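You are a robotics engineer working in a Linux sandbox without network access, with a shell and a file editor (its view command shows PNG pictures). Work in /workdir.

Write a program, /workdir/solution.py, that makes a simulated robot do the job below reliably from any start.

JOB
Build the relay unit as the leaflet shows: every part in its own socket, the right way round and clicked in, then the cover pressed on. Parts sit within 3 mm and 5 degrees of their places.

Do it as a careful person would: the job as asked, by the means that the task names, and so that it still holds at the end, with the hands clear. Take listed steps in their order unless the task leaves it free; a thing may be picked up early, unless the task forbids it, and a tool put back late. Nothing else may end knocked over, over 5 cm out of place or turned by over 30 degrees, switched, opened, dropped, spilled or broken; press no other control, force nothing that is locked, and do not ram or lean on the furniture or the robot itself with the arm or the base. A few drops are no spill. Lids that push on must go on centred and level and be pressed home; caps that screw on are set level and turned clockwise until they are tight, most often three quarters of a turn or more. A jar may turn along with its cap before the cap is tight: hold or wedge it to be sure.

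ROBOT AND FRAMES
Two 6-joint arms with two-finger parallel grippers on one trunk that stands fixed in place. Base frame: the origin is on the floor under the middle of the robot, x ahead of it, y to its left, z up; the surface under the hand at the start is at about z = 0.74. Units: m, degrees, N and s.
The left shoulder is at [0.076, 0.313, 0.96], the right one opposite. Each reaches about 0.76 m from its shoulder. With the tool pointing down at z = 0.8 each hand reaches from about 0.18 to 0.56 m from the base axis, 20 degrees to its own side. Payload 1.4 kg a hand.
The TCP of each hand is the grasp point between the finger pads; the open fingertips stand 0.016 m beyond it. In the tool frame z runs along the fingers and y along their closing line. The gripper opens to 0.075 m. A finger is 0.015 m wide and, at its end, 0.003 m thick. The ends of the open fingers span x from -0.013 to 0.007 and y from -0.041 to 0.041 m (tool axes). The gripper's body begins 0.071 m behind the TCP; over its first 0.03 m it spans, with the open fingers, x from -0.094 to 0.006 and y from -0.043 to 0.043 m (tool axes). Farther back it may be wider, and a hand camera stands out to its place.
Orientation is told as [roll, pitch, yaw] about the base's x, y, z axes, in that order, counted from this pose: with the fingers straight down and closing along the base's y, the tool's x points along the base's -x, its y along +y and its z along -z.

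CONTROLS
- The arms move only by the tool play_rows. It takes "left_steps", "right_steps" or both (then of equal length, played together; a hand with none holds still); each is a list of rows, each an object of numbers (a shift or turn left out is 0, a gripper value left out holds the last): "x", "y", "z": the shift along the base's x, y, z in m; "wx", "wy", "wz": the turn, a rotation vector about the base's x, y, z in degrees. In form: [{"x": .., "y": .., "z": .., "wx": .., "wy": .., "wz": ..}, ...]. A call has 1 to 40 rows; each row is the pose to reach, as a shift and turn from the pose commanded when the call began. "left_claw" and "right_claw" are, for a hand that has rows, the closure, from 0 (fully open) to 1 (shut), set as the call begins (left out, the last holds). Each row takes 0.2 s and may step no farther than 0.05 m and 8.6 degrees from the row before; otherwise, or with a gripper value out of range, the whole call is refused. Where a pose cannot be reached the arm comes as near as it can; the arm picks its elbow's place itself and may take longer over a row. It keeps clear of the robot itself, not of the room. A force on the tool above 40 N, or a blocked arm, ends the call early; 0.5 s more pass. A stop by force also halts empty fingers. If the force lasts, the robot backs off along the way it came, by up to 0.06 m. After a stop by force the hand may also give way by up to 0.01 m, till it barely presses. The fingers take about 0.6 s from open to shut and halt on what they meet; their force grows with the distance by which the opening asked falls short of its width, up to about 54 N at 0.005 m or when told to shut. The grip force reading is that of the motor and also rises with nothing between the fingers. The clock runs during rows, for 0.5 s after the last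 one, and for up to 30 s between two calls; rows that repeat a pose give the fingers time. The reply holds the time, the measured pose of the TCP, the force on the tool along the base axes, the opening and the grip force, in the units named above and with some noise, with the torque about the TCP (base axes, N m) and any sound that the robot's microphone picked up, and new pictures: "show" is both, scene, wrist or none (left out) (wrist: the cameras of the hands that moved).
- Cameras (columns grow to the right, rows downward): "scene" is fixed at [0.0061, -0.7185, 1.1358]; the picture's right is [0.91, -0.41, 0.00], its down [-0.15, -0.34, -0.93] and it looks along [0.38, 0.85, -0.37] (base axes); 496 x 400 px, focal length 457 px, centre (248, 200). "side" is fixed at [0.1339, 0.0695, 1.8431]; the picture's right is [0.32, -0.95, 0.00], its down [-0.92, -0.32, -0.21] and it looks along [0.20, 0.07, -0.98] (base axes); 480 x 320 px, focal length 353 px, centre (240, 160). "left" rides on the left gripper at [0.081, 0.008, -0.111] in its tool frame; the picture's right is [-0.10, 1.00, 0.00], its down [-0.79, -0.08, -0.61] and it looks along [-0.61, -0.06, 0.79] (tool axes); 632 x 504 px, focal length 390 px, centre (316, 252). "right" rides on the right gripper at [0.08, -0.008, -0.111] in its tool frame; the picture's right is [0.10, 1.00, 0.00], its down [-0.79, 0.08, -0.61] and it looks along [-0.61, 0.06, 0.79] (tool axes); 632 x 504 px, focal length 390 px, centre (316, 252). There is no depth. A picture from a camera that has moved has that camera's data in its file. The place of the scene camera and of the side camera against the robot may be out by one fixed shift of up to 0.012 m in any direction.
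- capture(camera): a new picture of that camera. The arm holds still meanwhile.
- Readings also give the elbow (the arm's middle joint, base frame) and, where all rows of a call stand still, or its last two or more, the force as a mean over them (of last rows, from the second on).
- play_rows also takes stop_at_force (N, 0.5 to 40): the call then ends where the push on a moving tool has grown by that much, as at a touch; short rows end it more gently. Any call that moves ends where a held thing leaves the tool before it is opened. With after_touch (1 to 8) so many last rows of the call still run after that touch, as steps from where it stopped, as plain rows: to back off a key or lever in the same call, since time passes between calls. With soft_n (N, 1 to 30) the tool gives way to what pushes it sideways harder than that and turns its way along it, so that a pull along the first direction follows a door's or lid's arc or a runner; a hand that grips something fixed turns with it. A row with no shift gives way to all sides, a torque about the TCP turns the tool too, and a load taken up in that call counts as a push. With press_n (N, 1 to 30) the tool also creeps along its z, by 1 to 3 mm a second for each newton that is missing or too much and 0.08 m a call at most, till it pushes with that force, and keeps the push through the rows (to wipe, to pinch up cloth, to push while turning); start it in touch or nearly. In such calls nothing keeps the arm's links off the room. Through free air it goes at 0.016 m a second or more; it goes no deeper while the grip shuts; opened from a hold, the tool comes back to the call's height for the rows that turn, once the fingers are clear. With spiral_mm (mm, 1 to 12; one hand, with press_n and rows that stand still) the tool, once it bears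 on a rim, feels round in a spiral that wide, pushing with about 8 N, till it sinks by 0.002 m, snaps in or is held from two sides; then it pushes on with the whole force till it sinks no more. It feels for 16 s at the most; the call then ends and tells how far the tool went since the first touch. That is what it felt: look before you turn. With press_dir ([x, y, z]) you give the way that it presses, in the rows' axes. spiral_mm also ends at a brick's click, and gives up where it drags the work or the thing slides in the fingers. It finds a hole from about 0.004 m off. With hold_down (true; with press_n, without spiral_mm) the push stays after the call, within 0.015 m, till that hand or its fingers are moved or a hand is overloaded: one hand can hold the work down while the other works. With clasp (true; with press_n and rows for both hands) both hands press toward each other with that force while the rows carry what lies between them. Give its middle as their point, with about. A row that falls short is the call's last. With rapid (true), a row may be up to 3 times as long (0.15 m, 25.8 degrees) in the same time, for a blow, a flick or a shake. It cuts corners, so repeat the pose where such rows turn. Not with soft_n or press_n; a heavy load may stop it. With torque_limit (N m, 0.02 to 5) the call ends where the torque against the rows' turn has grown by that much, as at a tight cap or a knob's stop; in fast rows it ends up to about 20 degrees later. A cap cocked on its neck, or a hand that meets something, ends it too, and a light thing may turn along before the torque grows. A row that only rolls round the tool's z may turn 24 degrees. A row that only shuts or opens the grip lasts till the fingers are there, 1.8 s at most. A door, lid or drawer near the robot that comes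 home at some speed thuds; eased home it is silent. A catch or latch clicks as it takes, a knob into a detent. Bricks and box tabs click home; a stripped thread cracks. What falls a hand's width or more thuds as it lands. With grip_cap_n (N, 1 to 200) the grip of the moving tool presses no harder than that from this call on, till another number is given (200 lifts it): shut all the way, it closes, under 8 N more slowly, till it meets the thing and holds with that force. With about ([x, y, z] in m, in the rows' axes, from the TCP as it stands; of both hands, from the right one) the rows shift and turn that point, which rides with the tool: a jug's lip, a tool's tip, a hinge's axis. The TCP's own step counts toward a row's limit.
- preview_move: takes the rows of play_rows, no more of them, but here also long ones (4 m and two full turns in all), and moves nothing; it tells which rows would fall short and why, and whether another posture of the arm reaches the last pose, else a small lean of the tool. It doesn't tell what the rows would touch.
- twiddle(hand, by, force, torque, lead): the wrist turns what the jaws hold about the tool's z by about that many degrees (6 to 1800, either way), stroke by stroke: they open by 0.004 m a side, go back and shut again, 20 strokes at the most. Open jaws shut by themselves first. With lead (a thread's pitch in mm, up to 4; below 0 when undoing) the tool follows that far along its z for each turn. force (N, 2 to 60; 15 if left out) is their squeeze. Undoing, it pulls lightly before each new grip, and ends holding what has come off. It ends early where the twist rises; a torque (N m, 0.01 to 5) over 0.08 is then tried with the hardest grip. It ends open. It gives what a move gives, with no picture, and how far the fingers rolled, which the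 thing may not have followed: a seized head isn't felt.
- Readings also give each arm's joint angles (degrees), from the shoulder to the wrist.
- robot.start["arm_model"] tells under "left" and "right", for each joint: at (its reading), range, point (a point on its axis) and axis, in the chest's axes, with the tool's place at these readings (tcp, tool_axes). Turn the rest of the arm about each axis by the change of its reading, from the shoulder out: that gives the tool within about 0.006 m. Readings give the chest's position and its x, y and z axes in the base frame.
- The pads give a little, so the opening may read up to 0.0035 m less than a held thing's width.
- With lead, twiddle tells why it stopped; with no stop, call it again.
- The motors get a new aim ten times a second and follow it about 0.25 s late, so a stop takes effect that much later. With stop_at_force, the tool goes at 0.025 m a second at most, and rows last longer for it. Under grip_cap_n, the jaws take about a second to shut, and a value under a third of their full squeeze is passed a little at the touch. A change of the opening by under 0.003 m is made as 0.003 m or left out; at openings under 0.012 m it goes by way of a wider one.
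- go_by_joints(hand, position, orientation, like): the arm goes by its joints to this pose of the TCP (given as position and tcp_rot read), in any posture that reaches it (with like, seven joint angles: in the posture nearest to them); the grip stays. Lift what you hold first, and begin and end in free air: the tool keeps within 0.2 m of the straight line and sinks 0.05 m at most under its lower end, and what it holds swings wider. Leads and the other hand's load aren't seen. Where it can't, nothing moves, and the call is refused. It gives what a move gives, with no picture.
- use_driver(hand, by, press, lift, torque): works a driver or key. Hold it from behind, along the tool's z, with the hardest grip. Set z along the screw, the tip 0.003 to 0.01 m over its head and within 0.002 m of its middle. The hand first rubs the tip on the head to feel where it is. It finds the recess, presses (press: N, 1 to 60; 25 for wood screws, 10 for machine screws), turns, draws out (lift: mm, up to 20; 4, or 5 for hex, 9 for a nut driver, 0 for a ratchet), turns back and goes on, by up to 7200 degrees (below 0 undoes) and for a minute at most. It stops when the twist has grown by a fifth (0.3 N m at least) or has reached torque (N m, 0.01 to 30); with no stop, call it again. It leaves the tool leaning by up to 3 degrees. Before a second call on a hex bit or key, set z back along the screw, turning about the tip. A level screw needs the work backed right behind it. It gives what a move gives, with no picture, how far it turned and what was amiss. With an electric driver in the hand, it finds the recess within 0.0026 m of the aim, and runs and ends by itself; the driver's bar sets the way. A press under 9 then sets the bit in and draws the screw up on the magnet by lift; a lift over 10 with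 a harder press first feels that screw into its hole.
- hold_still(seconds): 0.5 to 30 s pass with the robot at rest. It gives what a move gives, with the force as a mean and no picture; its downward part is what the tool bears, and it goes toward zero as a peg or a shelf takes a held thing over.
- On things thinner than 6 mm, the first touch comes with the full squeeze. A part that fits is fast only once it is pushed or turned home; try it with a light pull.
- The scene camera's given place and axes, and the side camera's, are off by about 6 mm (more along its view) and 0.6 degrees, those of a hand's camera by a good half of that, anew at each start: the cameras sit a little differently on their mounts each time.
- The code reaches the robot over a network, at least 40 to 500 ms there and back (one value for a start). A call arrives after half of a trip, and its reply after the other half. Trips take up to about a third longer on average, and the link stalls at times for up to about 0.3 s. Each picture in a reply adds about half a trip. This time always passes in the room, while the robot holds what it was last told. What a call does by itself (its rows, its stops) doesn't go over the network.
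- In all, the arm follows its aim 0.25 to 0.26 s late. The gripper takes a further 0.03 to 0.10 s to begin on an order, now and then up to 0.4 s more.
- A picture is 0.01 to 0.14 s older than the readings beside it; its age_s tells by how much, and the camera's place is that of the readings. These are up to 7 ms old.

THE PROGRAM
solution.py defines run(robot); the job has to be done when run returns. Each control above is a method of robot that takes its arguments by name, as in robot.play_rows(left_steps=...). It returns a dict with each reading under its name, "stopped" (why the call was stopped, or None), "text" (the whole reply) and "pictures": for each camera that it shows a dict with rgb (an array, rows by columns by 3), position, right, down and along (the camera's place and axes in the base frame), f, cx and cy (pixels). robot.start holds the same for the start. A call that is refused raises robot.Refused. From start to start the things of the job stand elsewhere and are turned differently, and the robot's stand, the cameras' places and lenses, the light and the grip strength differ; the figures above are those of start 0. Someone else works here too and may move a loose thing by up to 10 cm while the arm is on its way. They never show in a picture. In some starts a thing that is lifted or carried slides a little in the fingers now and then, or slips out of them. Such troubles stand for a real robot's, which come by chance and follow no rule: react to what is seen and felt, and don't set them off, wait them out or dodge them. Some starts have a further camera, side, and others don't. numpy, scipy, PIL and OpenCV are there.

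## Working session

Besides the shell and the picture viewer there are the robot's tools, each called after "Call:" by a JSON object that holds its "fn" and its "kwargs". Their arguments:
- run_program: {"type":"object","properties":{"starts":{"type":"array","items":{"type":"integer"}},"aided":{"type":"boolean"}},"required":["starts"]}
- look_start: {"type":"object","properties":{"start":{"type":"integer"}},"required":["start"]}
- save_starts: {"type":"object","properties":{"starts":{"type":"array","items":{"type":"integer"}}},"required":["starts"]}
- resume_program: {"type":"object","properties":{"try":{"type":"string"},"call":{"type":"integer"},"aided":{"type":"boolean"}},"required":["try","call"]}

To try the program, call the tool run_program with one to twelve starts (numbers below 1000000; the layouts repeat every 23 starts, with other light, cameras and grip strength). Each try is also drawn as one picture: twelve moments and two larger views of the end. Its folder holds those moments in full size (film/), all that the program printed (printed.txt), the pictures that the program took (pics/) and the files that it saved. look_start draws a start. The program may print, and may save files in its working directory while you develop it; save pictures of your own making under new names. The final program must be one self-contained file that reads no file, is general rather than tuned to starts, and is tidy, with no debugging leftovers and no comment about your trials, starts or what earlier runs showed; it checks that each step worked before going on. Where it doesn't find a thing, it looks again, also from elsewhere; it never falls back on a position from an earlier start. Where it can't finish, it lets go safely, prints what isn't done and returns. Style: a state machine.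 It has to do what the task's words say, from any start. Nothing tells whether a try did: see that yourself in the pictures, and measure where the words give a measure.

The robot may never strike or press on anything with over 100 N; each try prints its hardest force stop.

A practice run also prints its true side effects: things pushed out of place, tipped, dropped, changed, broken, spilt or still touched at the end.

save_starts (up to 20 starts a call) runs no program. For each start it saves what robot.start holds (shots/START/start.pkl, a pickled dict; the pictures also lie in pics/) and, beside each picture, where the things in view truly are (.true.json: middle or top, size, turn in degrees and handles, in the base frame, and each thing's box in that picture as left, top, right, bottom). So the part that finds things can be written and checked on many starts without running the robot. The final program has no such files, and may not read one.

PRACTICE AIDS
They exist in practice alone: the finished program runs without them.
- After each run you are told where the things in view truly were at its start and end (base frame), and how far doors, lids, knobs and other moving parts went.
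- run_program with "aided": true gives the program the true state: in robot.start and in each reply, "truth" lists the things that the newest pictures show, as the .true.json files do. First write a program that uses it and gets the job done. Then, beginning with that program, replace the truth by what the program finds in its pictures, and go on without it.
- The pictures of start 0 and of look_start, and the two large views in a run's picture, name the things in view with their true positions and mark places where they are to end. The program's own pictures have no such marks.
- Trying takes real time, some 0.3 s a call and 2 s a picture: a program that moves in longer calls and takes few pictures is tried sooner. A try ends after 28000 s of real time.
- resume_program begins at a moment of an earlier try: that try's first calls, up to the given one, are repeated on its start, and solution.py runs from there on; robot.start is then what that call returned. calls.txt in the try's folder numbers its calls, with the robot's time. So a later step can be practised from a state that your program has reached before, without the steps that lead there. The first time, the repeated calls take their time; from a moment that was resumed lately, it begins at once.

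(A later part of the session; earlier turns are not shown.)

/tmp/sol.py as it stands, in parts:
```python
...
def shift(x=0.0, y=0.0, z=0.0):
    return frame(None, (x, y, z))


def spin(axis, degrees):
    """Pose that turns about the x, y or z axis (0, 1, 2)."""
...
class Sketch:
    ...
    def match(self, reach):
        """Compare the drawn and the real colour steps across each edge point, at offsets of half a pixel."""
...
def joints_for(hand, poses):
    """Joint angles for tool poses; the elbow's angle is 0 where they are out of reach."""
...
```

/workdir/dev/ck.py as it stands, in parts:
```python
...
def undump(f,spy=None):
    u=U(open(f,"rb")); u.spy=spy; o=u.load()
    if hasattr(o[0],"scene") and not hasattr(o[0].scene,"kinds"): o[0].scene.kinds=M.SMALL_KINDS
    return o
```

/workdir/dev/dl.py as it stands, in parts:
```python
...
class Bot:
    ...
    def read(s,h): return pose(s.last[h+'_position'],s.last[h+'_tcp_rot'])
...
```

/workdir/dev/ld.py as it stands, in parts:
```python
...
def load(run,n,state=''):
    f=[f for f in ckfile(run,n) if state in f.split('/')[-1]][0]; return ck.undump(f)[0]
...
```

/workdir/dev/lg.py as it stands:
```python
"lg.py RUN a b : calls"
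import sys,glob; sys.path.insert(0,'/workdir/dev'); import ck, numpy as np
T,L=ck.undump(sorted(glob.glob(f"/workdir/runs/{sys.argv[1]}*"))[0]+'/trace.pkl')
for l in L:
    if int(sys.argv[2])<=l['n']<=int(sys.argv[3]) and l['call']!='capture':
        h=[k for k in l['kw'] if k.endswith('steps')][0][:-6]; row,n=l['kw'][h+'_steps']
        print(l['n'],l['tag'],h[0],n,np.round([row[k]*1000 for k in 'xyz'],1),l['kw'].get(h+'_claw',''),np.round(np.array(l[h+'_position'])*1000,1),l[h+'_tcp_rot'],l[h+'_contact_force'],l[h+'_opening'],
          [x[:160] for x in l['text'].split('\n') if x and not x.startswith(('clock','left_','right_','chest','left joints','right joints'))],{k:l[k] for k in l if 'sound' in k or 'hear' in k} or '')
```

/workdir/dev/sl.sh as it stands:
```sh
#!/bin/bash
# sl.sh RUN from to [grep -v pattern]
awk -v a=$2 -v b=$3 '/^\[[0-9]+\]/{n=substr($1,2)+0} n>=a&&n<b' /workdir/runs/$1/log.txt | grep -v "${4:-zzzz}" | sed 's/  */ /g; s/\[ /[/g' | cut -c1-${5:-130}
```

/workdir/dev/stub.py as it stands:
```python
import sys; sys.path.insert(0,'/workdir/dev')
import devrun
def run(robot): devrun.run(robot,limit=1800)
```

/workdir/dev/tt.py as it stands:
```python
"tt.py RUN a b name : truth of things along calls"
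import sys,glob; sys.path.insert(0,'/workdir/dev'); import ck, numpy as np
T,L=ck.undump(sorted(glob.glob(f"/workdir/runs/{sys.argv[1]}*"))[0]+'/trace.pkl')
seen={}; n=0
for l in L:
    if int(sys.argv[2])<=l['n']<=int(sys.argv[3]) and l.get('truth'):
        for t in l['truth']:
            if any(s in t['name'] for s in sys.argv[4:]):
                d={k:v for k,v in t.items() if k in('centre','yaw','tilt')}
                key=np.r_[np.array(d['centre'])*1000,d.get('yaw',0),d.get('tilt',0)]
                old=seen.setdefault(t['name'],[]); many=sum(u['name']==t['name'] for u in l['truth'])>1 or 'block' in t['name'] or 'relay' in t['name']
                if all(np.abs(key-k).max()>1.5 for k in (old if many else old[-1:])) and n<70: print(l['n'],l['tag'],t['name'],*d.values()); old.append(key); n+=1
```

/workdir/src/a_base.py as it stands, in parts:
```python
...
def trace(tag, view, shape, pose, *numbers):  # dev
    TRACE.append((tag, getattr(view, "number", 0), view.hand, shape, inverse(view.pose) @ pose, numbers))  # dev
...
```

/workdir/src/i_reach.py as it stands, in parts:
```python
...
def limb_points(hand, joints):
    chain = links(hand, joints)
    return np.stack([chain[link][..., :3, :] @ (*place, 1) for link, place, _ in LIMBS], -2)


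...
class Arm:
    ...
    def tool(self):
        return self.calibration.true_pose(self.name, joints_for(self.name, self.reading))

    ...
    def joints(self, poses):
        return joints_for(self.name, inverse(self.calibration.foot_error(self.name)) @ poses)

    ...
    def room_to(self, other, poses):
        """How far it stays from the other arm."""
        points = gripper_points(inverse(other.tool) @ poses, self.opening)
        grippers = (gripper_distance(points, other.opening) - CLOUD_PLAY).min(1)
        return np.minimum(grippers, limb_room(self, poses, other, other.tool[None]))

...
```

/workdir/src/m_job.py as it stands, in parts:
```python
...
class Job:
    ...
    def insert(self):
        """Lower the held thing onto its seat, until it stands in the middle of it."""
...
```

Call:
{"fn": "resume_program", "kwargs": {"try": "035_start9", "call": 415, "aided": true}}

```text
start 9: the program ran to its end; ended at 775 s after 16 calls; force stops 0; side effects: none; picture: runs/036_start9/film.png
truly, at the start (base frame, m): relay board middle [0.36, 0.32, 0.766], turned 175.0 degrees; orange relay middle [0.756, 0.422, 0.746], turned 103.0 degrees; red fuse middle [0.747, -0.31, 0.742], turned 60.0 degrees; terminal block middle [0.357, -0.067, 0.747], turned 33.0 degrees; blue relay middle [0.612, 0.296, 0.754], turned 166.0 degrees; yellow fuse middle [0.396, -0.13, 0.742], turned 127.0 degrees; terminal block middle [0.545, -0.253, 0.755], turned 90.0 degrees; blue relay middle [0.639, 0.219, 0.754], turned -158.0 degrees; blue fuse middle [0.702, -0.244, 0.742], turned 72.0 degrees; terminal block middle [0.673, -0.348, 0.747], turned 169.0 degrees; orange relay middle [0.516, 0.323, 0.751], turned 161.0 degrees; green fuse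 middle [0.534, -0.173, 0.75], turned -134.0 degrees; terminal block middle [0.521, -0.095, 0.748], turned 170.0 degrees; radio module middle [0.687, 0.337, 0.748], turned -170.0 degrees; heat sink middle [0.362, 0.15, 0.75], turned 163.0 degrees; clear cover middle [0.383, -0.301, 0.763], turned -79.0 degrees
truly, at the end (base frame, m): relay board middle [0.533, 0.05, 0.775], turned -90.0 degrees; orange relay middle [0.533, 0.122, 0.78], turned -90.0 degrees; red fuse middle [0.747, -0.31, 0.742], turned 60.0 degrees; terminal block middle [0.357, -0.067, 0.747], turned 33.0 degrees; blue relay middle [0.533, 0.091, 0.78], turned -90.0 degrees; yellow fuse middle [0.396, -0.13, 0.742], turned 127.0 degrees; terminal block middle [0.545, -0.253, 0.755], turned 90.0 degrees; blue relay middle [0.533, 0.009, 0.78], turned -90.0 degrees; blue fuse middle [0.702, -0.244, 0.742], turned 72.0 degrees; terminal block middle [0.673, -0.348, 0.747], turned 169.0 degrees; orange relay middle [0.533, -0.022, 0.78], turned -90.0 degrees; green fuse middle [0.534, -0.173, 0.75], turned -134.0 degrees; terminal block middle [0.521, -0.095, 0.748], turned 170.0 degrees; radio module middle [0.687, 0.337, 0.748], turned -170.0 degrees; heat sink middle [0.362, 0.15, 0.75], turned 163.0 degrees; clear cover middle [0.383, -0.301, 0.763], turned -79.0 degrees
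[ 694.4 -406.7  814.2] [ 0.432  0.8   -0.417] 0.028 448 156
[ 694.5 -406.7  814.1] [ 0.432  0.8   -0.416] 0.051 426 157
[ 694.3 -406.7  813.7] [ 0.432  0.8   -0.417] 0.044 400 159
[ 694.4 -406.7  813.9] [ 0.432  0.8   -0.417] 0.027 377 160
[ 693.  -406.9  810.8] [ 0.428  0.8   -0.42 ] 0.053 359 161
[ 693.  -406.9  810.7] [ 0.428  0.8   -0.42 ] 0.046 355 161
[ 693.  -406.9  810.7] [ 0.428  0.8   -0.42 ] 0.025 356 161
[ 692.9 -406.9  810.7] [ 0.428  0.8   -0.42 ] 0.052 356 161
[ 692.9 -406.9  810.7] [ 0.428  0.8   -0.42 ] 0.025 356 162
[ 692.9 -406.9  810.7] [ 0.428  0.8   -0.42 ] 0.051 355 162
773.0 [0.7545, -0.2984, 0.7522] [-0.1, 82.2, 0.0, 36.5, 16.7, 74.6, -83.5] [7.6, -0.3, -1.3]
[ 692.9 -406.8  810.6] [ 0.428  0.8   -0.42 ] 0.04 355 162
[ 692.9 -406.8  810.6] [ 0.428  0.8   -0.42 ] 0.043 355 162
774.9 [0.7545, -0.2983, 0.7521] [-0.1, 82.2, 0.0, 36.5, 16.6, 74.6, -83.5] [7.2, 0.2, -1.1]
[ 692.9 -406.8  810.6] [ 0.428  0.8   -0.42 ] 0.045 354 162
[ 692.9 -406.8  810.6] [ 0.428  0.8   -0.42 ] 0.024 355 161
```

```bash
cd /workdir; cat > solution.py <<'E'
import numpy as np, cv2
def run(robot):
    def cap():
        p=robot.capture(camera='right')['pictures']['right']; r=p['rgb'].astype(int)
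        m=(r[...,0]>120)&(r[...,0]>2*r[...,1])&(r[...,0]>2*r[...,2]); ys,xs=np.nonzero(m)
        return f"{round(np.median(xs))},{round(np.median(ys))}|{p['position'][2]*1000:.0f}"
    def go(d,n,tag):
        rows=[dict(zip(("x","y","z","wx","wy","wz"),(np.array(d)*min(1,(i+1)/n)).tolist())) for i in range(n+1)]
        r=robot.play_rows(right_steps=rows); a=[cap() for i in range(4)]
        r2=robot.hold_still(seconds=1.0); print(tag,n,r['right_position'],r['right_joint angles'][1:5],*a,'->',cap(),r2['right_position'])
    robot.hold_still(seconds=1.0)
    d=np.array([0.056, 0.025, -0.035, 3.823, -11.258, 0.109])
    for n in (3,8,16):
        go(-d,n,'back'); go(d,n,'out ')
    e=np.array([0.005,0,-0.012,0,0,0])
    for n in (3,8):
        go(e,n,'down'); go(-e,n,'up  ')
    go(-d,8,'back'); d=np.array([-0.05,0,0.03,0,8,0])
    go(d,2,'in  '); go(-d,2,'out ')
E
```

```text
(no output)
```

Call:
{"fn": "resume_program", "kwargs": {"try": "035_start9", "call": 415, "aided": false}}

```text
start 9: the program ran to its end; ended at 831 s after 92 calls; force stops 0; side effects: none; picture: runs/037_start9/film.png
truly, at the start (base frame, m): relay board middle [0.36, 0.32, 0.766], turned 175.0 degrees; orange relay middle [0.756, 0.422, 0.746], turned 103.0 degrees; red fuse middle [0.747, -0.31, 0.742], turned 60.0 degrees; terminal block middle [0.357, -0.067, 0.747], turned 33.0 degrees; blue relay middle [0.612, 0.296, 0.754], turned 166.0 degrees; yellow fuse middle [0.396, -0.13, 0.742], turned 127.0 degrees; terminal block middle [0.545, -0.253, 0.755], turned 90.0 degrees; blue relay middle [0.639, 0.219, 0.754], turned -158.0 degrees; blue fuse middle [0.702, -0.244, 0.742], turned 72.0 degrees; terminal block middle [0.673, -0.348, 0.747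], turned 169.0 degrees; orange relay middle [0.516, 0.323, 0.751], turned 161.0 degrees; green fuse middle [0.534, -0.173, 0.75], turned -134.0 degrees; terminal block middle [0.521, -0.095, 0.748], turned 170.0 degrees; radio module middle [0.687, 0.337, 0.748], turned -170.0 degrees; heat sink middle [0.362, 0.15, 0.75], turned 163.0 degrees; clear cover middle [0.383, -0.301, 0.763], turned -79.0 degrees
truly, at the end (base frame, m): relay board middle [0.533, 0.05, 0.775], turned -90.0 degrees; orange relay middle [0.533, 0.122, 0.78], turned -90.0 degrees; red fuse middle [0.747, -0.31, 0.742], turned 61.0 degrees; terminal block middle [0.357, -0.067, 0.747], turned 33.0 degrees; blue relay middle [0.533, 0.091, 0.78], turned -90.0 degrees; yellow fuse middle [0.396, -0.13, 0.742], turned 127.0 degrees; terminal block middle [0.545, -0.253, 0.755], turned 90.0 degrees; blue relay middle [0.533, 0.009, 0.78], turned -90.0 degrees; blue fuse middle [0.702, -0.244, 0.742], turned 72.0 degrees; terminal block middle [0.673, -0.348, 0.747], turned 169.0 degrees; orange relay middle [0.533, -0.022, 0.78], turned -90.0 degrees; green fuse middle [0.534, -0.173, 0.75], turned -134.0 degrees; terminal block middle [0.521, -0.095, 0.748], turned 170.0 degrees; radio module middle [0.687, 0.337, 0.748], turned -170.0 degrees; heat sink middle [0.362, 0.15, 0.75], turned 163.0 degrees; clear cover middle [0.383, -0.301, 0.763], turned -79.0 degrees
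back 3 [0.6944, -0.3199, 0.7767] [67.9, 0.0, 52.5, 27.6] 234,137|854 257,134|854 275,132|855 288,129|857 -> 288,130|857 [0.6974, -0.3199, 0.7811]
out  3 [0.7517, -0.2978, 0.7468] [83.5, 0.0, 34.1, 19.3] 459,152|810 444,154|810 421,155|810 398,157|810 -> 341,161|807 [0.7538, -0.2978, 0.7475]
back 8 [0.7005, -0.3186, 0.7914] [67.5, 0.0, 50.6, 28.8] 307,122|867 307,123|867 308,122|867 308,122|867 -> 308,122|867 [0.7004, -0.3199, 0.7913]
out  8 [0.7605, -0.2983, 0.7663] [81.8, 0.0, 35.0, 17.1] 396,153|822 382,153|820 382,152|820 382,152|820 -> 381,152|820 [0.758, -0.298, 0.7616]
back 16 [0.7004, -0.3198, 0.7872] [67.8, 0.0, 50.9, 28.2] 302,126|863 303,125|863 303,125|863 302,126|863 -> 303,125|863 [0.7004, -0.3198, 0.7873]
out  16 [0.7583, -0.2981, 0.762] [82.4, 0.0, 34.2, 18.4] 376,152|819 375,152|819 374,152|819 375,152|819 -> 374,152|819 [0.7572, -0.2982, 0.7603]
down 3 [0.7564, -0.2978, 0.7323] [88.7, 0.0, 27.0, 20.8] 388,164|792 369,166|792 346,167|792 322,168|792 -> 308,173|794 [0.7591, -0.298, 0.7345]
up   3 [0.7626, -0.2976, 0.7688] [80.8, 0.0, 37.5, 14.2] 284,154|821 301,153|820 321,150|821 349,148|821 -> 395,145|824 [0.7598, -0.2976, 0.7669]
down 8 [0.7585, -0.2973, 0.735] [88.6, 0.0, 26.9, 20.3] 330,166|794 307,172|794 307,173|794 307,172|794 -> 306,172|793 [0.7586, -0.2971, 0.7341]
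up   8 [0.7561, -0.2967, 0.7548] [82.0, 0.0, 36.7, 16.1] 363,153|813 364,152|813 363,153|813 363,153|813 -> 365,152|814 [0.7564, -0.2967, 0.7552]
back 8 [0.6993, -0.3192, 0.7861] [67.8, 0.0, 51.1, 28.3] 299,125|862 299,125|862 299,125|862 300,125|862 -> 300,125|862 [0.6994, -0.3193, 0.7863]
in   2 [0.6524, -0.3192, 0.8188] [58.3, 0.0, 58.4, 38.3] 244,80|900 245,80|900 245,80|900 244,80|900 -> 245,80|901 [0.6524, -0.3193, 0.8188]
out  2 [0.702, -0.3222, 0.7964] [67.4, 0.0, 49.7, 29.7] 318,128|873 319,127|873 318,128|873 318,128|872 -> 317,129|872 [0.7019, -0.3222, 0.7963]
```

```bash
cd /workdir; cp dev/stub.py solution.py; for a in "035_start11 862 869" "035_start8 42 64" "035_start5 46 66" "035_start6 67 79" "035_start10 513 530"; do set -- $a; echo "== $a"; dev/sl.sh $1 $2 $3 'held\|thing' 250 | cut -c1-250; python dev/lg.py $1 $2 $3 | grep -E "stopp|reach" | cut -c1-420; done
```

```text
== 035_start11 862 869
[864] 1156s hold terminal block
 plan right set down 8.31
[865] 1160s set_down terminal block
[866] 1163s recover terminal block
[868] 1164s choose terminal block
[868] 1164s search terminal block
866 set_down r 18 [-322.1  367.1    7.3]  [315.7  11.7 790.3] [2.6, -32.2, 116.4] [-1.3, -0.9, 0.1] 0.0 ['stopped in row 18 (right hand): the held thing left the tool; the commanded pose is now the measured one'] 
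== 035_start8 42 64
[43] 130s hold board
 plan left insert 0.46
[44] 132s insert board
[45] 133s recover board
[45] 133s choose board
[45] 133s search board
[49] 149s choose board
[49] 149s inspect board
[51] 152s pick board
 plan left insert 1.06 tilt 4.57 grasp 0.42 23.90 0.00
 close in 24 [-0.6 0.1 -0.5] 0.64 0.37
 down [0.9 0.1 -0.6] 0.00
 gripped 23.50 of 23.90 off [-0.3 -0.9 0.6 0.1 0.1 -0.2]
[59] 157s hold board
 plan left insert 0.45
[60] 158s insert board
TROUBLE 63 insert the right arm was stopped: out of reach
[63] 164s recover board
45 insert l 24 [ 136.1 -274.3  126.6]  [349.7 390.  916.4] [-0.7, 4.5, 62.8] [0.1, 0.4, 0.0] 0.0 ['stopped in row 6 (left hand): the held thing left the tool; the commanded pose is now the measured one'] 
63 insert r 22 [  5.2 428.7   4.9]  [314.2 -93.1 969.5] [-34.4, -0.7, 79.9] [-1.9, -5.8, -2.1] 0.0 ['right hand out of reach, approached as far as the arm can: row 18 (row 18: the arm would meet the other arm; short by 0.004 m and 1.0 degrees)'] 
== 035_start5 46 66
[46] 137s insert board
 close in 15.00 [-2.6 -2. -1.7] 3.27 0.56
 close in 15.00 [-0. -2. 0.9] 1.99 0.40
 close in 15.00 [-0.8 -2.7 0.6] 2.81 0.41
TROUBLE 61 insert the left arm was stopped: out of reach
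[61] 161s recover board
[63] 162s hold board
 plan left set down 4.59
[64] 164s set_down board
61 insert l 8 [-0.8 -2.2  0.5]  [479.7 -51.  806.3] [0.3, -32.7, -91.5] [9.7, -5.0, -1.8] 0.0235 ['left hand out of reach, approached as far as the arm can: row 7 (row 7: the arm would meet the other arm; short by 0.003 m and 0.0 degrees)'] 
== 035_start6 67 79
[67] 145s insert board
TROUBLE 69 insert the left arm was stopped: out of reach
[69] 148s recover board
[71] 150s hold board
 plan right insert 3.25
[72] 157s insert board
TROUBLE 75 insert the left arm was stopped: out of reach
[75] 162s recover board
[77] 163s hold board
 plan right set down 4.38
[78] 166s set_down board
69 insert l 22 [  71.2 -440.6   -7.1]  [375.7  41.5 944.6] [33.3, 6.4, -92.3] [3.1, 2.2, 0.8] 0.0416 ['left hand out of reach, approached as far as the arm can: row 20 (row 20: the arm would meet the other arm; short by 0.01 m and 2.0 degrees)', 'the left forearm leant on something, up to 6 N'] 
75 insert l 22 [  75.7 -432.2   -3.4]  [370.   35.6 942. ] [34.1, 5.7, -92.7] [2.4, 5.1, 0.8] 0.0416 ['left hand out of reach, approached as far as the arm can: row 20 (row 20: the arm would meet the other arm; short by 0.01 m and 2.0 degrees)', 'the left forearm leant on something, up to 8 N'] 
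== 035_start10 513 530
[513] 689s insert blue fuse
 close in 12.40 [-0.6 0. -2.5] 0.58 0.67
 close in 12.40 [0.3 1.5 -1.9] 1.48 1.87
 close in 12.40 [0.6 -0. 0.8] 0.59 1.60
 lowered [0.1 5.3 7.7 7.6 -0.7 -0.3] 5.37 [1.9 -1.5 0.9] 0
 close in 12.40 [3.8 -0.8 7.1] 3.90 3.30
TROUBLE 526 insert the left arm was stopped: out of reach
[526] 707s recover blue fuse
[528] 708s hold blue fuse
 plan left insert 12.42
[529] 709s insert blue fuse
 close in 12.40 [-3.2 0.1 -8.2] 3.16 0.63
 close in 12.40 [0.1 1.7 -2.4] 1.73 2.61
 close in 12.40 [2.5 1.5 1.8] 2.89 2.38
 close in 12.40 [0.7 -0.9 1.8] 1.15 2.00
 close in 12.40 [-0.9 -0.9 -1.8] 1.27 1.04
 close in 12.40 [-0.1 -0.4 -1.4] 0.40 2.43
 lowered [3.8 1.2 5.2 -1.3 -0.4 -0.5] 3.80 [-3.4 2.3 1. ] 0
 close in 12.40 [0.5 -1.5 2.7] 1.53 0.84
 close in 12.40 [0.6 -0.7 1.2] 0.92 1.25
 close in 12.40 [-0.2 1.2 -2.8] 1.19 2.69
 close in 12.40 [0.4 0.9 -0.2] 0.99 1.34
 close in 12.40 [1.2 -1.7 3.6] 2.09 0.18
 close in 12.40 [-1.1 -0.4 -0.2] 1.20 1.77
 lowered [-0.2 4.1 7.6 5.9 -0.2 0.1] 4.11 [2.5 -1.7 1.5] 0
 close in 12.40 [0.8 1.7 -7.1] 1.89 0.24
 close in 12.40 [-5.4 0.4 -0.1] 5.45 1.29
 close in 12.40 [-1.6 -1.9 1.6] 2.52 4.46
 close in 12.40 [1.8 0.8 -0.7] 1.97 0.43
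 close in 12.40 [-2.8 -0.4 -5.4] 2.79 2.16
 close in 12.40 [-0.4 -0.7 -7.1] 0.81 1.51
 lowered [-0.3 1. 20.1 1.2 0.1 -0.1] 1.02 [-9.9 4.5 5.8] 0
526 insert l 8 [ 0.1  5.6 -2.8]  [555.5  13.2 802.6] [-0.2, -22.1, 0.3] [2.9, -1.5, -2.6] 0.0175 ["left hand out of reach, approached as far as the arm can: row 4 (row 4: the arm can't take that pose from this posture; short by 0.003 m and 1.0 degrees)"] 
```

```bash
cd /workdir; cat > /tmp/j.py <<'E'
import sys,glob,json; sys.path.insert(0,'/workdir/dev'); import ck
from m_job import *
np.set_printoptions(precision=0,suppress=True,linewidth=200)
def rd(l,h):
    roll,pitch,yaw=l[h+'_tcp_rot']; return shift(*1000*np.array(l[h+'_position']))@spin(2,yaw)@spin(1,pitch)@spin(0,roll)@spin(1,180)
for s,c,n in ((6,67,69),(6,72,75),(8,60,63),(5,46,61),(5,46,48),(4,42,44),(7,47,49),(9,44,46),(10,46,48),(11,67,69)):
    d=f'/workdir/runs/035_start{s}'
    T,L=ck.undump(d+'/trace.pkl'); job,_,_=ck.undump(f'{d}/ck/{c}_insert.pkl'); l=L[n-1]
    a,b=job.arms['left'],job.arms['right']
    for arm in (a,b): arm.reading=rd(l,arm.name); arm.opening=1000*l[arm.name+'_opening']
    own,theirs=limb_points('left',a.joints(a.tool)),limb_points('right',b.joints(b.tool))
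    gaps=np.linalg.norm(own[:,None]-theirs[None],axis=2)-LIMB_RADII-LIMB_RADII[:,None]; i,j=np.unravel_index(gaps.argmin(),gaps.shape)
    own2,th2=limb_points('left',joints_for('left',a.reading)),limb_points('right',joints_for('right',b.reading))
    g2=np.linalg.norm(own2[:,None]-th2[None],axis=2)-LIMB_RADII-LIMB_RADII[:,None]
    print(s,n,'room_to',a.room_to(b,a.tool[None]),'balls',gaps.min().round(),g2.min().round(),i,j,own[i],theirs[j],joints_for('left',a.reading),joints_for('right',b.reading))
E
python /tmp/j.py; grep -h -o "the [a-z ]* leant on [a-z ]*, up to [0-9]* N" -r runs/035*/log.txt | sort | uniq -c; cat > /tmp/k.py <<'E'
import sys,glob,json,re; sys.path.insert(0,'/workdir/dev'); import ck
for s in (4,5,6,7,8,9,10,11):
    T,L=ck.undump(f'/workdir/runs/035_start{s}/trace.pkl')
    for l in L:
        for x in l['text'].split('\n'):
            if 'leant' in x or 'thud' in x or 'knock' in x or 'bump' in x: print(s,l['n'],l['tag'],x[:100])
E
python /tmp/k.py
```

```text
6 69 room_to [27.] balls 39.0 30.0 8 5 [ 319.  -17. 1009.] [ 408. -104. 1094.] [-55.  22.  95.  46.  29.  44.] [ 32.  50.  67.  51.  12. -60.]
6 75 room_to [31.] balls 45.0 35.0 8 5 [ 312.  -21. 1006.] [ 405. -106. 1098.] [-56.  21.  97.  44.  30.  43.] [ 32.  49.  68.  50.  12. -60.]
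8 63 room_to [39.] balls 39.0 31.0 5 8 [ 374.   51. 1083.] [ 271.  -47. 1035.] [-39.  51.  69.  59.   1.  53.] [ 57.   6. 108.  51. -31. -27.]
5 61 room_to [24.] balls 23.0 26.0 8 8 [475. -42. 892.] [330.  -5. 955.] [-35.  58.  59.  43. -26.  51.] [ 54.  22. 106.  29. -34. -14.]
5 48 room_to [26.] balls 21.0 25.0 8 8 [478. -37. 901.] [330.  -5. 955.] [-35.  57.  59.  43. -26.  51.] [ 54.  22. 106.  29. -34. -14.]
4 44 room_to [31.] balls 31.0 30.0 8 8 [497. -11. 895.] [ 521. -173.  943.] [-35.  63.  46.  62.   8. -31.] [11. 48. 66. 60. 39.  9.]
7 49 room_to [66.] balls 93.0 99.0 8 8 [549.  95. 900.] [ 496. -112.  992.] [-22.  59.  53.  56.   5. -20.] [18. 35. 78. 44. 35. 47.]
9 46 room_to [60.] balls 98.0 90.0 7 8 [535.  73. 980.] [ 491. -131. 1006.] [-28.  65.  42.  60.   6. -27.] [13. 33. 81. 50. 35. 43.]
10 48 room_to [28.] balls 22.0 21.0 8 8 [540.  55. 899.] [512. -99. 941.] [-28.  63.  45.  58.   6. -26.] [18. 42. 80. 35. 32. 19.]
11 69 room_to [38.] balls 28.0 33.0 8 8 [476. 114. 949.] [496. -45. 900.] [-19.  34.  91.  31. -35. -18.] [30. 52. 66. 50. -6. 30.]
6 69 insert the left forearm leant on something, up to 6 N
6 70 recover the left forearm leant on something, up to 4 N
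6 71 recover the left forearm leant on something, up to 4 N
6 75 insert the left forearm leant on something, up to 8 N
6 76 recover the right forearm leant on something, up to 6 N
6 77 recover the right forearm leant on something, up to 4 N
6 605 hand_over heard: thud
6 606 hand_over heard: thud, thud
```

```bash
cd /workdir; dev/sl.sh 035_start11 982 1184 'thing\|close in\|choose\|inspect' 150 | cut -c1-150 | awk '!/^ held/ || prev ~ /hold/ {print} {prev=$0}'; python dev/tt.py 035_start11 982 1184 radio | awk '$2=="push" || $2=="release"'
```

```text
[982] 1319s pick radio module
 plan right insert 4.03 tilt 15.00 grasp 1.13 24.50 0.00
 down [-0.4 -0.3 -0.5] 0.00
 gripped 23.60 of 24.50 off [0.5 0.2 0.4 -0.1 0.2 0.1]
[990] 1325s hold radio module
 held 0.88 [0.1 0. -0. 0.2 1.3 -0.1]
 plan right insert 3.20
[991] 1325s insert radio module
 lowered [-0.4 0.6 7. 0.2 -0. -0. ] 0.62 [-1.1 0.4 2.3] 0
[999] 1333s push radio module
 leant [-0.4 0.5 7.2 0.1 0. 0. ] [-1.2 -0.8 8.4]
[1003] 1337s hold radio module
 held 0.79 [0.4 0. -0.6 0.2 0.5 -0. ]
 plan right insert 3.09
[1004] 1338s insert radio module
 lowered [-0.6 1.3 7.3 0.7 0.3 -0.2] 1.33 [4.6 3.1 3.9] 0
 lowered [-1.2 1.2 7.4 0.8 0.1 0.1] 1.20 [2. 1.5 3.3] 0
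 lowered [-0.3 1. 7.5 0.8 0.3 -0.2] 1.11 [3.8 2.3 2.3] 0
[1038] 1368s push radio module
 leant [-0.3 0.9 7.5 0.8 0.2 -0. ] [-2.5 -1. 8.6]
TROUBLE 1041 push the radio module did not go in
[1041] 1371s recover radio module
[1043] 1373s hold radio module
 held 0.84 [1.1 0. -1.6 0.1 0.8 -0.2]
 plan right set down 7.42
[1044] 1375s set_down radio module
 first 817.74 0.81 [-0. 0. 1.] [311.7 -0.7 750.4]
[1052] 1382s pick radio module
 plan right insert 4.43 tilt 15.00 grasp 0.96 19.30 0.00
 down [0.3 -0.2 -0.3] 0.00
 gripped 18.80 of 19.30 off [-0.4 -0.1 0.2 -0.2 -0. 0.1]
[1062] 1388s hold radio module
 held 0.87 [0.9 0. 0.2 0. -2.5 -0.1]
 plan right insert 3.07
[1063] 1389s insert radio module
 lowered [-1.4 -1.2 5.2 -0.3 0.7 0.2] 1.47 [5.6 1.9 2. ] 0
[1079] 1404s push radio module
 leant [-1.5 -1.2 4.7 -0.4 0.8 0.1] [0.4 0.3 9.8]
[1083] 1409s hold radio module
 held 0.75 [0. 0. 0. -0. 0.1 0. ]
 plan right insert 3.39
[1084] 1410s insert radio module
 lowered [-0.2 0.4 5.4 -0. 0.5 -0.1] 0.41 [-1.8 0.1 2.8] 0
[1096] 1420s push radio module
 leant [-0.1 0.4 4.8 0. 0.5 -0. ] [1.8 0.7 9.6]
TROUBLE 1099 push the radio module did not go in
[1099] 1423s recover radio module
[1101] 1425s hold radio module
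 held 0.76 [-0.1 0.1 0.4 0.1 -0.3 0.1]
 plan right insert 6.00
[1102] 1427s insert radio module
 lowered [-0.6 1.2 8.9 0.6 0.2 0.1] 1.21 [-1.1 -0.5 4.4] 0
 lowered [-0.7 0.9 8.8 0.1 0.6 -0. ] 0.90 [0.5 -0.4 3.5] 0
[1114] 1438s push radio module
 leant [-0.7 0.9 8.7 0.2 0.9 -0.2] [-0.3 -0.5 9.1]
[1118] 1442s hold radio module
 held 0.77 [-0.1 0.1 0.3 -0. -0.3 -0. ]
 plan right insert 6.67
[1119] 1444s insert radio module
 lowered [-2.1 1.7 9.3 0.5 0.7 0.1] 2.14 [-0.8 -0.2 3.1] 0
 lowered [0. 1. 8.8 0.3 0.3 -0.2] 1.05 [-0.7 0. 3.3] 0
[1143] 1466s push radio module
 leant [1.4 0.3 5. 0.1 -0. 0.1] [-0.7 -0.6 7.6]
TROUBLE 1146 push the radio module did not go in
[1146] 1470s recover radio module
[1148] 1471s put_aside radio module
[1152] 1476s search radio module
 first 432.04 0.83 [-0. 0. 1.] [314.9 3.1 751.9]
[1160] 1489s pick radio module
 plan right insert 6.94 tilt 15.00 grasp 1.13 24.50 0.00
 down [-1.2 -0.1 -0. ] 0.00
 gripped 23.60 of 24.50 off [-0.7 1. 0.2 -0.1 0. 0.4]
[1170] 1496s hold radio module
 held 0.80 [0.8 0.2 -0.1 0.6 1.1 -0.6]
 plan right insert 6.10
[1171] 1497s insert radio module
 lowered [0.6 -0.2 6.9 -0.1 -0. -0.2] 0.66 [4.1 2.7 3.8] 0
[1182] 1508s push radio module
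 leant [-0.2 -1.1 2.3 1.1 0.1 -0.4] [-2.9 -1.1 7.4]
1003 push radio module [0.524, -0.05, 0.797] -89.0 1
1083 push radio module [0.52, -0.05, 0.786] -90.0 3
1118 push radio module [0.52, -0.054, 0.79] -90.0 2
1144 push radio module [0.522, -0.05, 0.774] -90.0 3
1183 push radio module [0.522, -0.05, 0.773] -90.0 1
```

```bash
cd /workdir; python dev/tr.py 035_start11 999 1002 1038 1079 1114 1182 z=330 m=40 c=3
```

```text
(no output)
```

View /workdir/view/a.png

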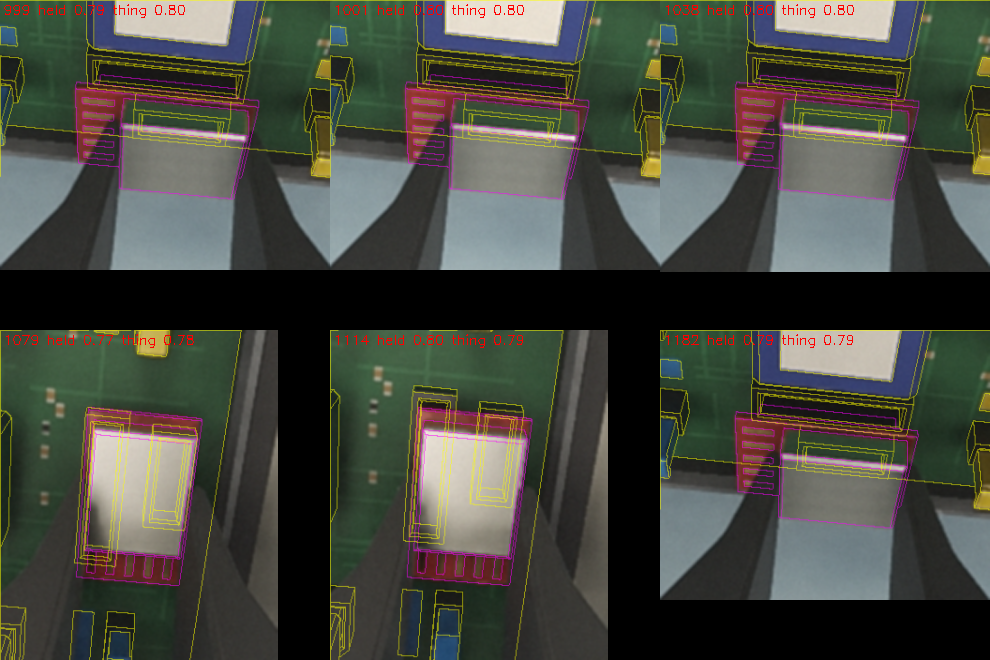

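```bash
cd /workdir; cat > dev/bias.py <<'E'
"bias.py RUN : estimated vs true offset from the seat at each 'leant'"
import sys,glob,re; sys.path.insert(0,'/workdir/dev'); import ck, numpy as np, collections
Z={'relay':780,'fuse':775,'block':775,'sink':775,'radio':773}
out=collections.defaultdict(list)
for d in sorted(glob.glob(f'/workdir/runs/{sys.argv[1]}*')):
    T,L=ck.undump(d+'/trace.pkl'); L={l['n']:l for l in L}; lines=open(d+'/log.txt').read().split('\n')
    for i,x in enumerate(lines):
        m=re.match(r'\[(\d+)\] \d+s push (.*)',x)
        if not m: continue
        k=[k for k in Z if k in m[2]]; le=[y for y in lines[i+1:i+5] if 'leant' in y]
        if not k or not le: continue
        v=np.array(le[0].split('[')[1].split(']')[0].split(),float); n=int(m[1])+1
        ts=[t for t in L[n+1]['truth'] if t['name']==m[2]]
        if not ts: continue
        tz=max(t['centre'][2] for t in ts)*1000-Z[k[0]]
        nxt=next(y for y in lines[i+1:] if y.startswith(('[','TROUBLE')))
        out[k[0]].append(f"{v[2]-tz:+.1f}({tz:.0f}){'' if 'release' in nxt else '!'}")
for k,v in out.items(): print(k,*v)
E
python dev/bias.py 035; grep -n "RADIO\|SINK" src/c_models.py | head; grep -n "def radio" -A32 src/c_models.py
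```

```text
relay -0.3(5) -0.9(6) -0.5(6) -0.2(5) -0.9(6) -0.7(6) -1.3(6) +0.1(5) +0.0(6) -0.5(6) -1.0(6) -0.6(6) +0.0(6) -0.8(6) -0.8(6) -0.5(6) -0.2(6) -0.6(6) -0.2(6) -1.3(6) +0.7(5) -0.6(5) -0.8(6) -0.5(6) +0.6(5) -1.6(6) -0.8(6) -0.4(6) +0.4(5) -0.9(6) -0.8(6) -0.6(6)
fuse -1.2(1) -0.5(1) +22.4(-2)! +0.1(1) +13.5(-2)! -0.8(1) -0.4(1) -0.7(1) -0.9(1) -1.2(1) -0.8(1) -0.5(1) -0.4(1) -1.0(1) -1.0(1) -0.2(1) -1.0(1) -3.3(1)! -1.2(1)! -0.5(5)! -0.7(5)! -0.7(5)! +0.1(5)! +0.4(1) +0.0(1) +0.0(1) -1.3(1) -1.4(1) -2.1(1) -1.3(1) -0.9(1)! +0.6(1) -0.1(1)
block +0.9(0) -0.8(1) +0.8(1) -0.5(1) +0.5(0) -0.2(0) +0.7(1) -1.5(1) +0.1(0) +0.4(1) -0.3(1) +0.6(1) -0.0(0) -0.6(0) -0.1(1) +1.9(0) -0.7(0) +0.7(1) +0.8(1) +0.2(1)
sink -0.6(1) -0.4(1) -0.6(1) -1.4(1) +0.0(1)
radio +1.3(1) +2.2(5)! +3.5(4)! +4.7(0)! +4.8(0)! +4.7(4)! +4.0(1)! +2.3(0) +2.1(0) +1.6(0) +1.6(1)
232:BLOCK, SINK, RADIO, BOARD = block_kind(), sink_kind(), radio_kind(), board_kind()
235:SMALL_KINDS = [*RELAYS.values(), *FUSES.values(), BLOCK, SINK, RADIO]
145:def radio_shape():
146-    shape = Shape()
147-    shape.prism(rect(27.6, 3.9, 0, -6.95), 0, 5, "black")
148-    shape.prism(rect(15.75, 3.9, -4, 6.95), 0, 5, "black")
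149-    shape.prism(rect(35.75, 21.85), 5, 6.85, "red")
150-    can = rect(24.45, 19.35, -3.8)
151-    shape.loft([(can, 6.85), (can, 13.7), (grow(can, -0.7), 14.4)], "mirror")
152-    for y in range(-8, 9, 4):
153-        shape.patch(rect(6.25, 1.7, 13.45, y), 6.85, "gold")
154-    return shape.done()
155-
156-
157-class Kind:
158-    """A sort of thing: what it looks like and the room it takes.
159-
160-    grips are the (axis, box) pairs across which it can be held, stands the numbers in RESTING of the ways in which it
161-    can be set down. depth is how high over its seat it stands on the rim, catch how high when it has found the way in.
162-    """
163-
164-    def __init__(self, name, shape, solids, grips=(), colour=None, stands=(0,), depth=0.0, catch=0.0, symmetric=False):
165-        self.name, self.shape, self.solids, self.grips, self.colour = name, shape, solids, grips, colour
166-        self.stands, self.depth, self.catch = stands, depth, catch
167-        self.twins = [np.eye(4), spin(2, 180)][:1 + symmetric]
168-        self.radius = np.linalg.norm(shape.high - shape.low) / 2
169-        self.small = self.radius < 30
170-        self.skin = np.concatenate([solid.skin(6 if self.small else 14) for solid in solids])
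171-
172-    def joined(self, other, place):
173-        """The kind of this thing with another one fitted to it."""
174-        shape = Shape().add(self.shape).add(other.shape, place).done()
175-        return Kind("unit", shape, self.solids + [solid.at(place) for solid in other.solids])
176-
177-
--
207:def radio_kind():
208-    can, sheet, pins = box(24.5, 19.3, 6.9, 14.4, -3.8), box(36, 22, 5, 6.9), box(27.8, 17.9, 0, 5)
209-    grips = [(0, can), (1, can), (0, sheet), (1, sheet), (1, box(15.85, 17.9, 0, 5, -4))]
210-    return Kind("radio module", radio_shape(), [can, sheet, pins], grips, "red", (0, 1), 8.0, 2.0)
211-
212-
213-def board_kind():
214-    handle = box(27.9, 23.9, 0, 23.9)
215-    solids = [box(184, 114, -1.9, 0), handle, box(33, 12, 0, 5.3, 0, -41), box(33, 23, 0, 6.2, 0, 39)]
216-    for x in COLUMNS:
217-        solids += [box(17.4, 33.2, 0, 8.1, x), box(19.5, 6.4, 0, 7.1, x, 39), box(20.1, 13, 0, 7.1, x, -41)]
218-    return Kind("board", board_shape(), solids, [(0, handle), (1, handle)], depth=9.0)
219-
220-
221-PALM = palm_shape()
222-NEST = Kind("nest", nest_shape(), [box(239.8, 169.9, 0, 10), box(208.8, 138.7, 10, 19)]
223-            + fence((192, 122.1), (184.5, 114.5), 19, 30))
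224-TRAY_COLUMNS = (-72, -24, 24, 72)
225-LEFT_TRAY = tray_kind("left tray", 210.4, [rect(14.2, 30, x, -28, 3.9) for x in TRAY_COLUMNS] + [
226-    rect(29.4, 5.4, -45, 29), rect(17.4, 5.4, -49, 43), disc(2.4, 33.5, 36), disc(2.4, 56.5, 36)])
227-RIGHT_TRAY = tray_kind("right tray", 210.4, [rect(15.5, 2.4, x, -31) for x in TRAY_COLUMNS]
228-                       + [rect(16.1, 9, x, 30, 2.8) for x in TRAY_COLUMNS])
229-REST = tray_kind("rest", 200.4, ribs=(-62, 62))
230-RELAYS = {colour: relay_kind(colour) for colour in ("orange", "blue")}
231-FUSES = {colour: fuse_kind(colour) for colour in FUSE_COLOURS}
232-BLOCK, SINK, RADIO, BOARD = block_kind(), sink_kind(), radio_kind(), board_kind()
233-COVER = Kind("cover", cover_shape(), [box(198, 128, 0, 28), box(191, 45.6, 28, 46)], [(1, box(100, 45.6, 30, 46))],
234-             depth=6.0, catch=2.6, symmetric=True)
235-SMALL_KINDS = [*RELAYS.values(), *FUSES.values(), BLOCK, SINK, RADIO]
236-
237-
238-def leaflet_kind():
239-    foot, top = rect(424, 200, 0, 100), rect(424, 47, 0, 176.5)
```

```bash
cd /workdir; cat dev/sv.py | head -30; cat dev/ld.py; python - <<'E'
import json,glob
f=sorted(glob.glob('/workdir/shots/0/pics/*.true.json'))
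for g in f[:1]:
    j=json.load(open(g)); 
    for t in (j if isinstance(j,list) else j.get('things',j)):
        if 'radio' in str(t) or 'fuse' in str(t): print(t)
E
```

```text
"survey views of a run, offline"
import sys; sys.path.insert(0,'/workdir/dev')
from ld import *
import tr,json
from PIL import Image
def view_at(run,job,n,L=None):
    L=L or ck.undump(tr.rundir(run)+'/trace.pkl')[1]
    rgb,j=tr.picture(run,n,None); cap=[l for l in L if l['n']==n][0]; arm=copy.copy(job.arms[cap['kw']['camera']])
    r=[l for l in L if l['n']<n and l['call']!='capture'][-1]; name=arm.name
    roll,pitch,yaw=r[name+'_tcp_rot']; reading=shift(*1000*np.array(r[name+'_position']))@spin(2,yaw)@spin(1,pitch)@spin(0,roll)@spin(1,180)
    v=View(dict(rgb=rgb,f=j['f'],cx=j['cx'],cy=j['cy']),None); v.hand,v.mount,v.joints,v.number=name,arm.mount,joints_for(name,reading),n
    v.blockers=[(fingers_shape(round(2000*r[name+'_opening'])/2),arm.mount),(PALM,arm.mount)]; job.scene.place_views([v])
    if not balance(v): v.gain=arm.gain
    return v
def survey(run):
    n=min(int(f.split('/')[-1].split('_')[0]) for f in glob.glob(tr.rundir(run)+'/ck/*_choose.pkl')); job=load(run,n,'choose')
    L=ck.undump(tr.rundir(run)+'/trace.pkl')[1]
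    return job,[view_at(run,job,l['n'],L) for l in L if l['call']=='capture' and l['n']<=n],L
def show(ims,f='a'): Image.fromarray(np.hstack([np.clip(i,0,255).astype(np.uint8) for i in ims])).save(f'/workdir/view/{f}.png')
"load a checkpoint offline"
import sys,glob,time; sys.path.insert(0,'/workdir/dev'); import ck
from m_job import *
np.set_printoptions(precision=1,suppress=True,linewidth=170)
def ckfile(run,n):
    d=sorted(glob.glob(f'/workdir/runs/{run}*'))[0]; return glob.glob(f'{d}/ck/{n}_*.pkl')
def load(run,n,state=''):
    f=[f for f in ckfile(run,n) if state in f.split('/')[-1]][0]; return ck.undump(f)[0]
def why(job,arm,goal):
    rig=job.rig; other=rig.other(arm); solids=rig.solids(arm)+[STRAY_THINGS]; start=arm.tool
    print('start',start[:3,3],arm.joints(start),'goal',goal[:3,3],arm.joints(goal),'other',other.tool[:3,3])
    for c in arm.courses(start,goal)[:5]:
        p=c(np.linspace(0,1,13)); j=arm.joints(p)
        print(' room',arm.room(p,arm.opening,solids,30),'load',arm.load_room(p,solids,30).min(),'oth',arm.room_to(other,p).min(),'lim',((j>LOW_LIMIT-2)&(j<HIGH_LIMIT+2)).all(0)*1)
{'name': 'red fuse', 'centre': [0.258, -0.068, 0.742], 'size': [0.019, 0.005, 0.019], 'yaw': -7.0, 'tilt': 90, 'foot_top_z': [0.74, 0.745]}
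{'name': 'yellow fuse', 'centre': [0.579, 0.057, 0.742], 'size': [0.019, 0.005, 0.019], 'yaw': -33.0, 'tilt': 90, 'foot_top_z': [0.74, 0.745], 'box': [56, 320, 71, 332]}
{'name': 'blue fuse', 'centre': [0.499, -0.274, 0.742], 'size': [0.019, 0.005, 0.019], 'yaw': 88.0, 'tilt': 90, 'foot_top_z': [0.74, 0.745]}
{'name': 'green fuse', 'centre': [0.598, -0.219, 0.742], 'size': [0.019, 0.005, 0.019], 'yaw': -145.0, 'tilt': 90, 'foot_top_z': [0.74, 0.745]}
{'name': 'radio module', 'centre': [0.581, 0.207, 0.748], 'size': [0.036, 0.022, 0.015], 'yaw': 94.0, 'tilt': 0, 'foot_top_z': [0.74, 0.755]}
```

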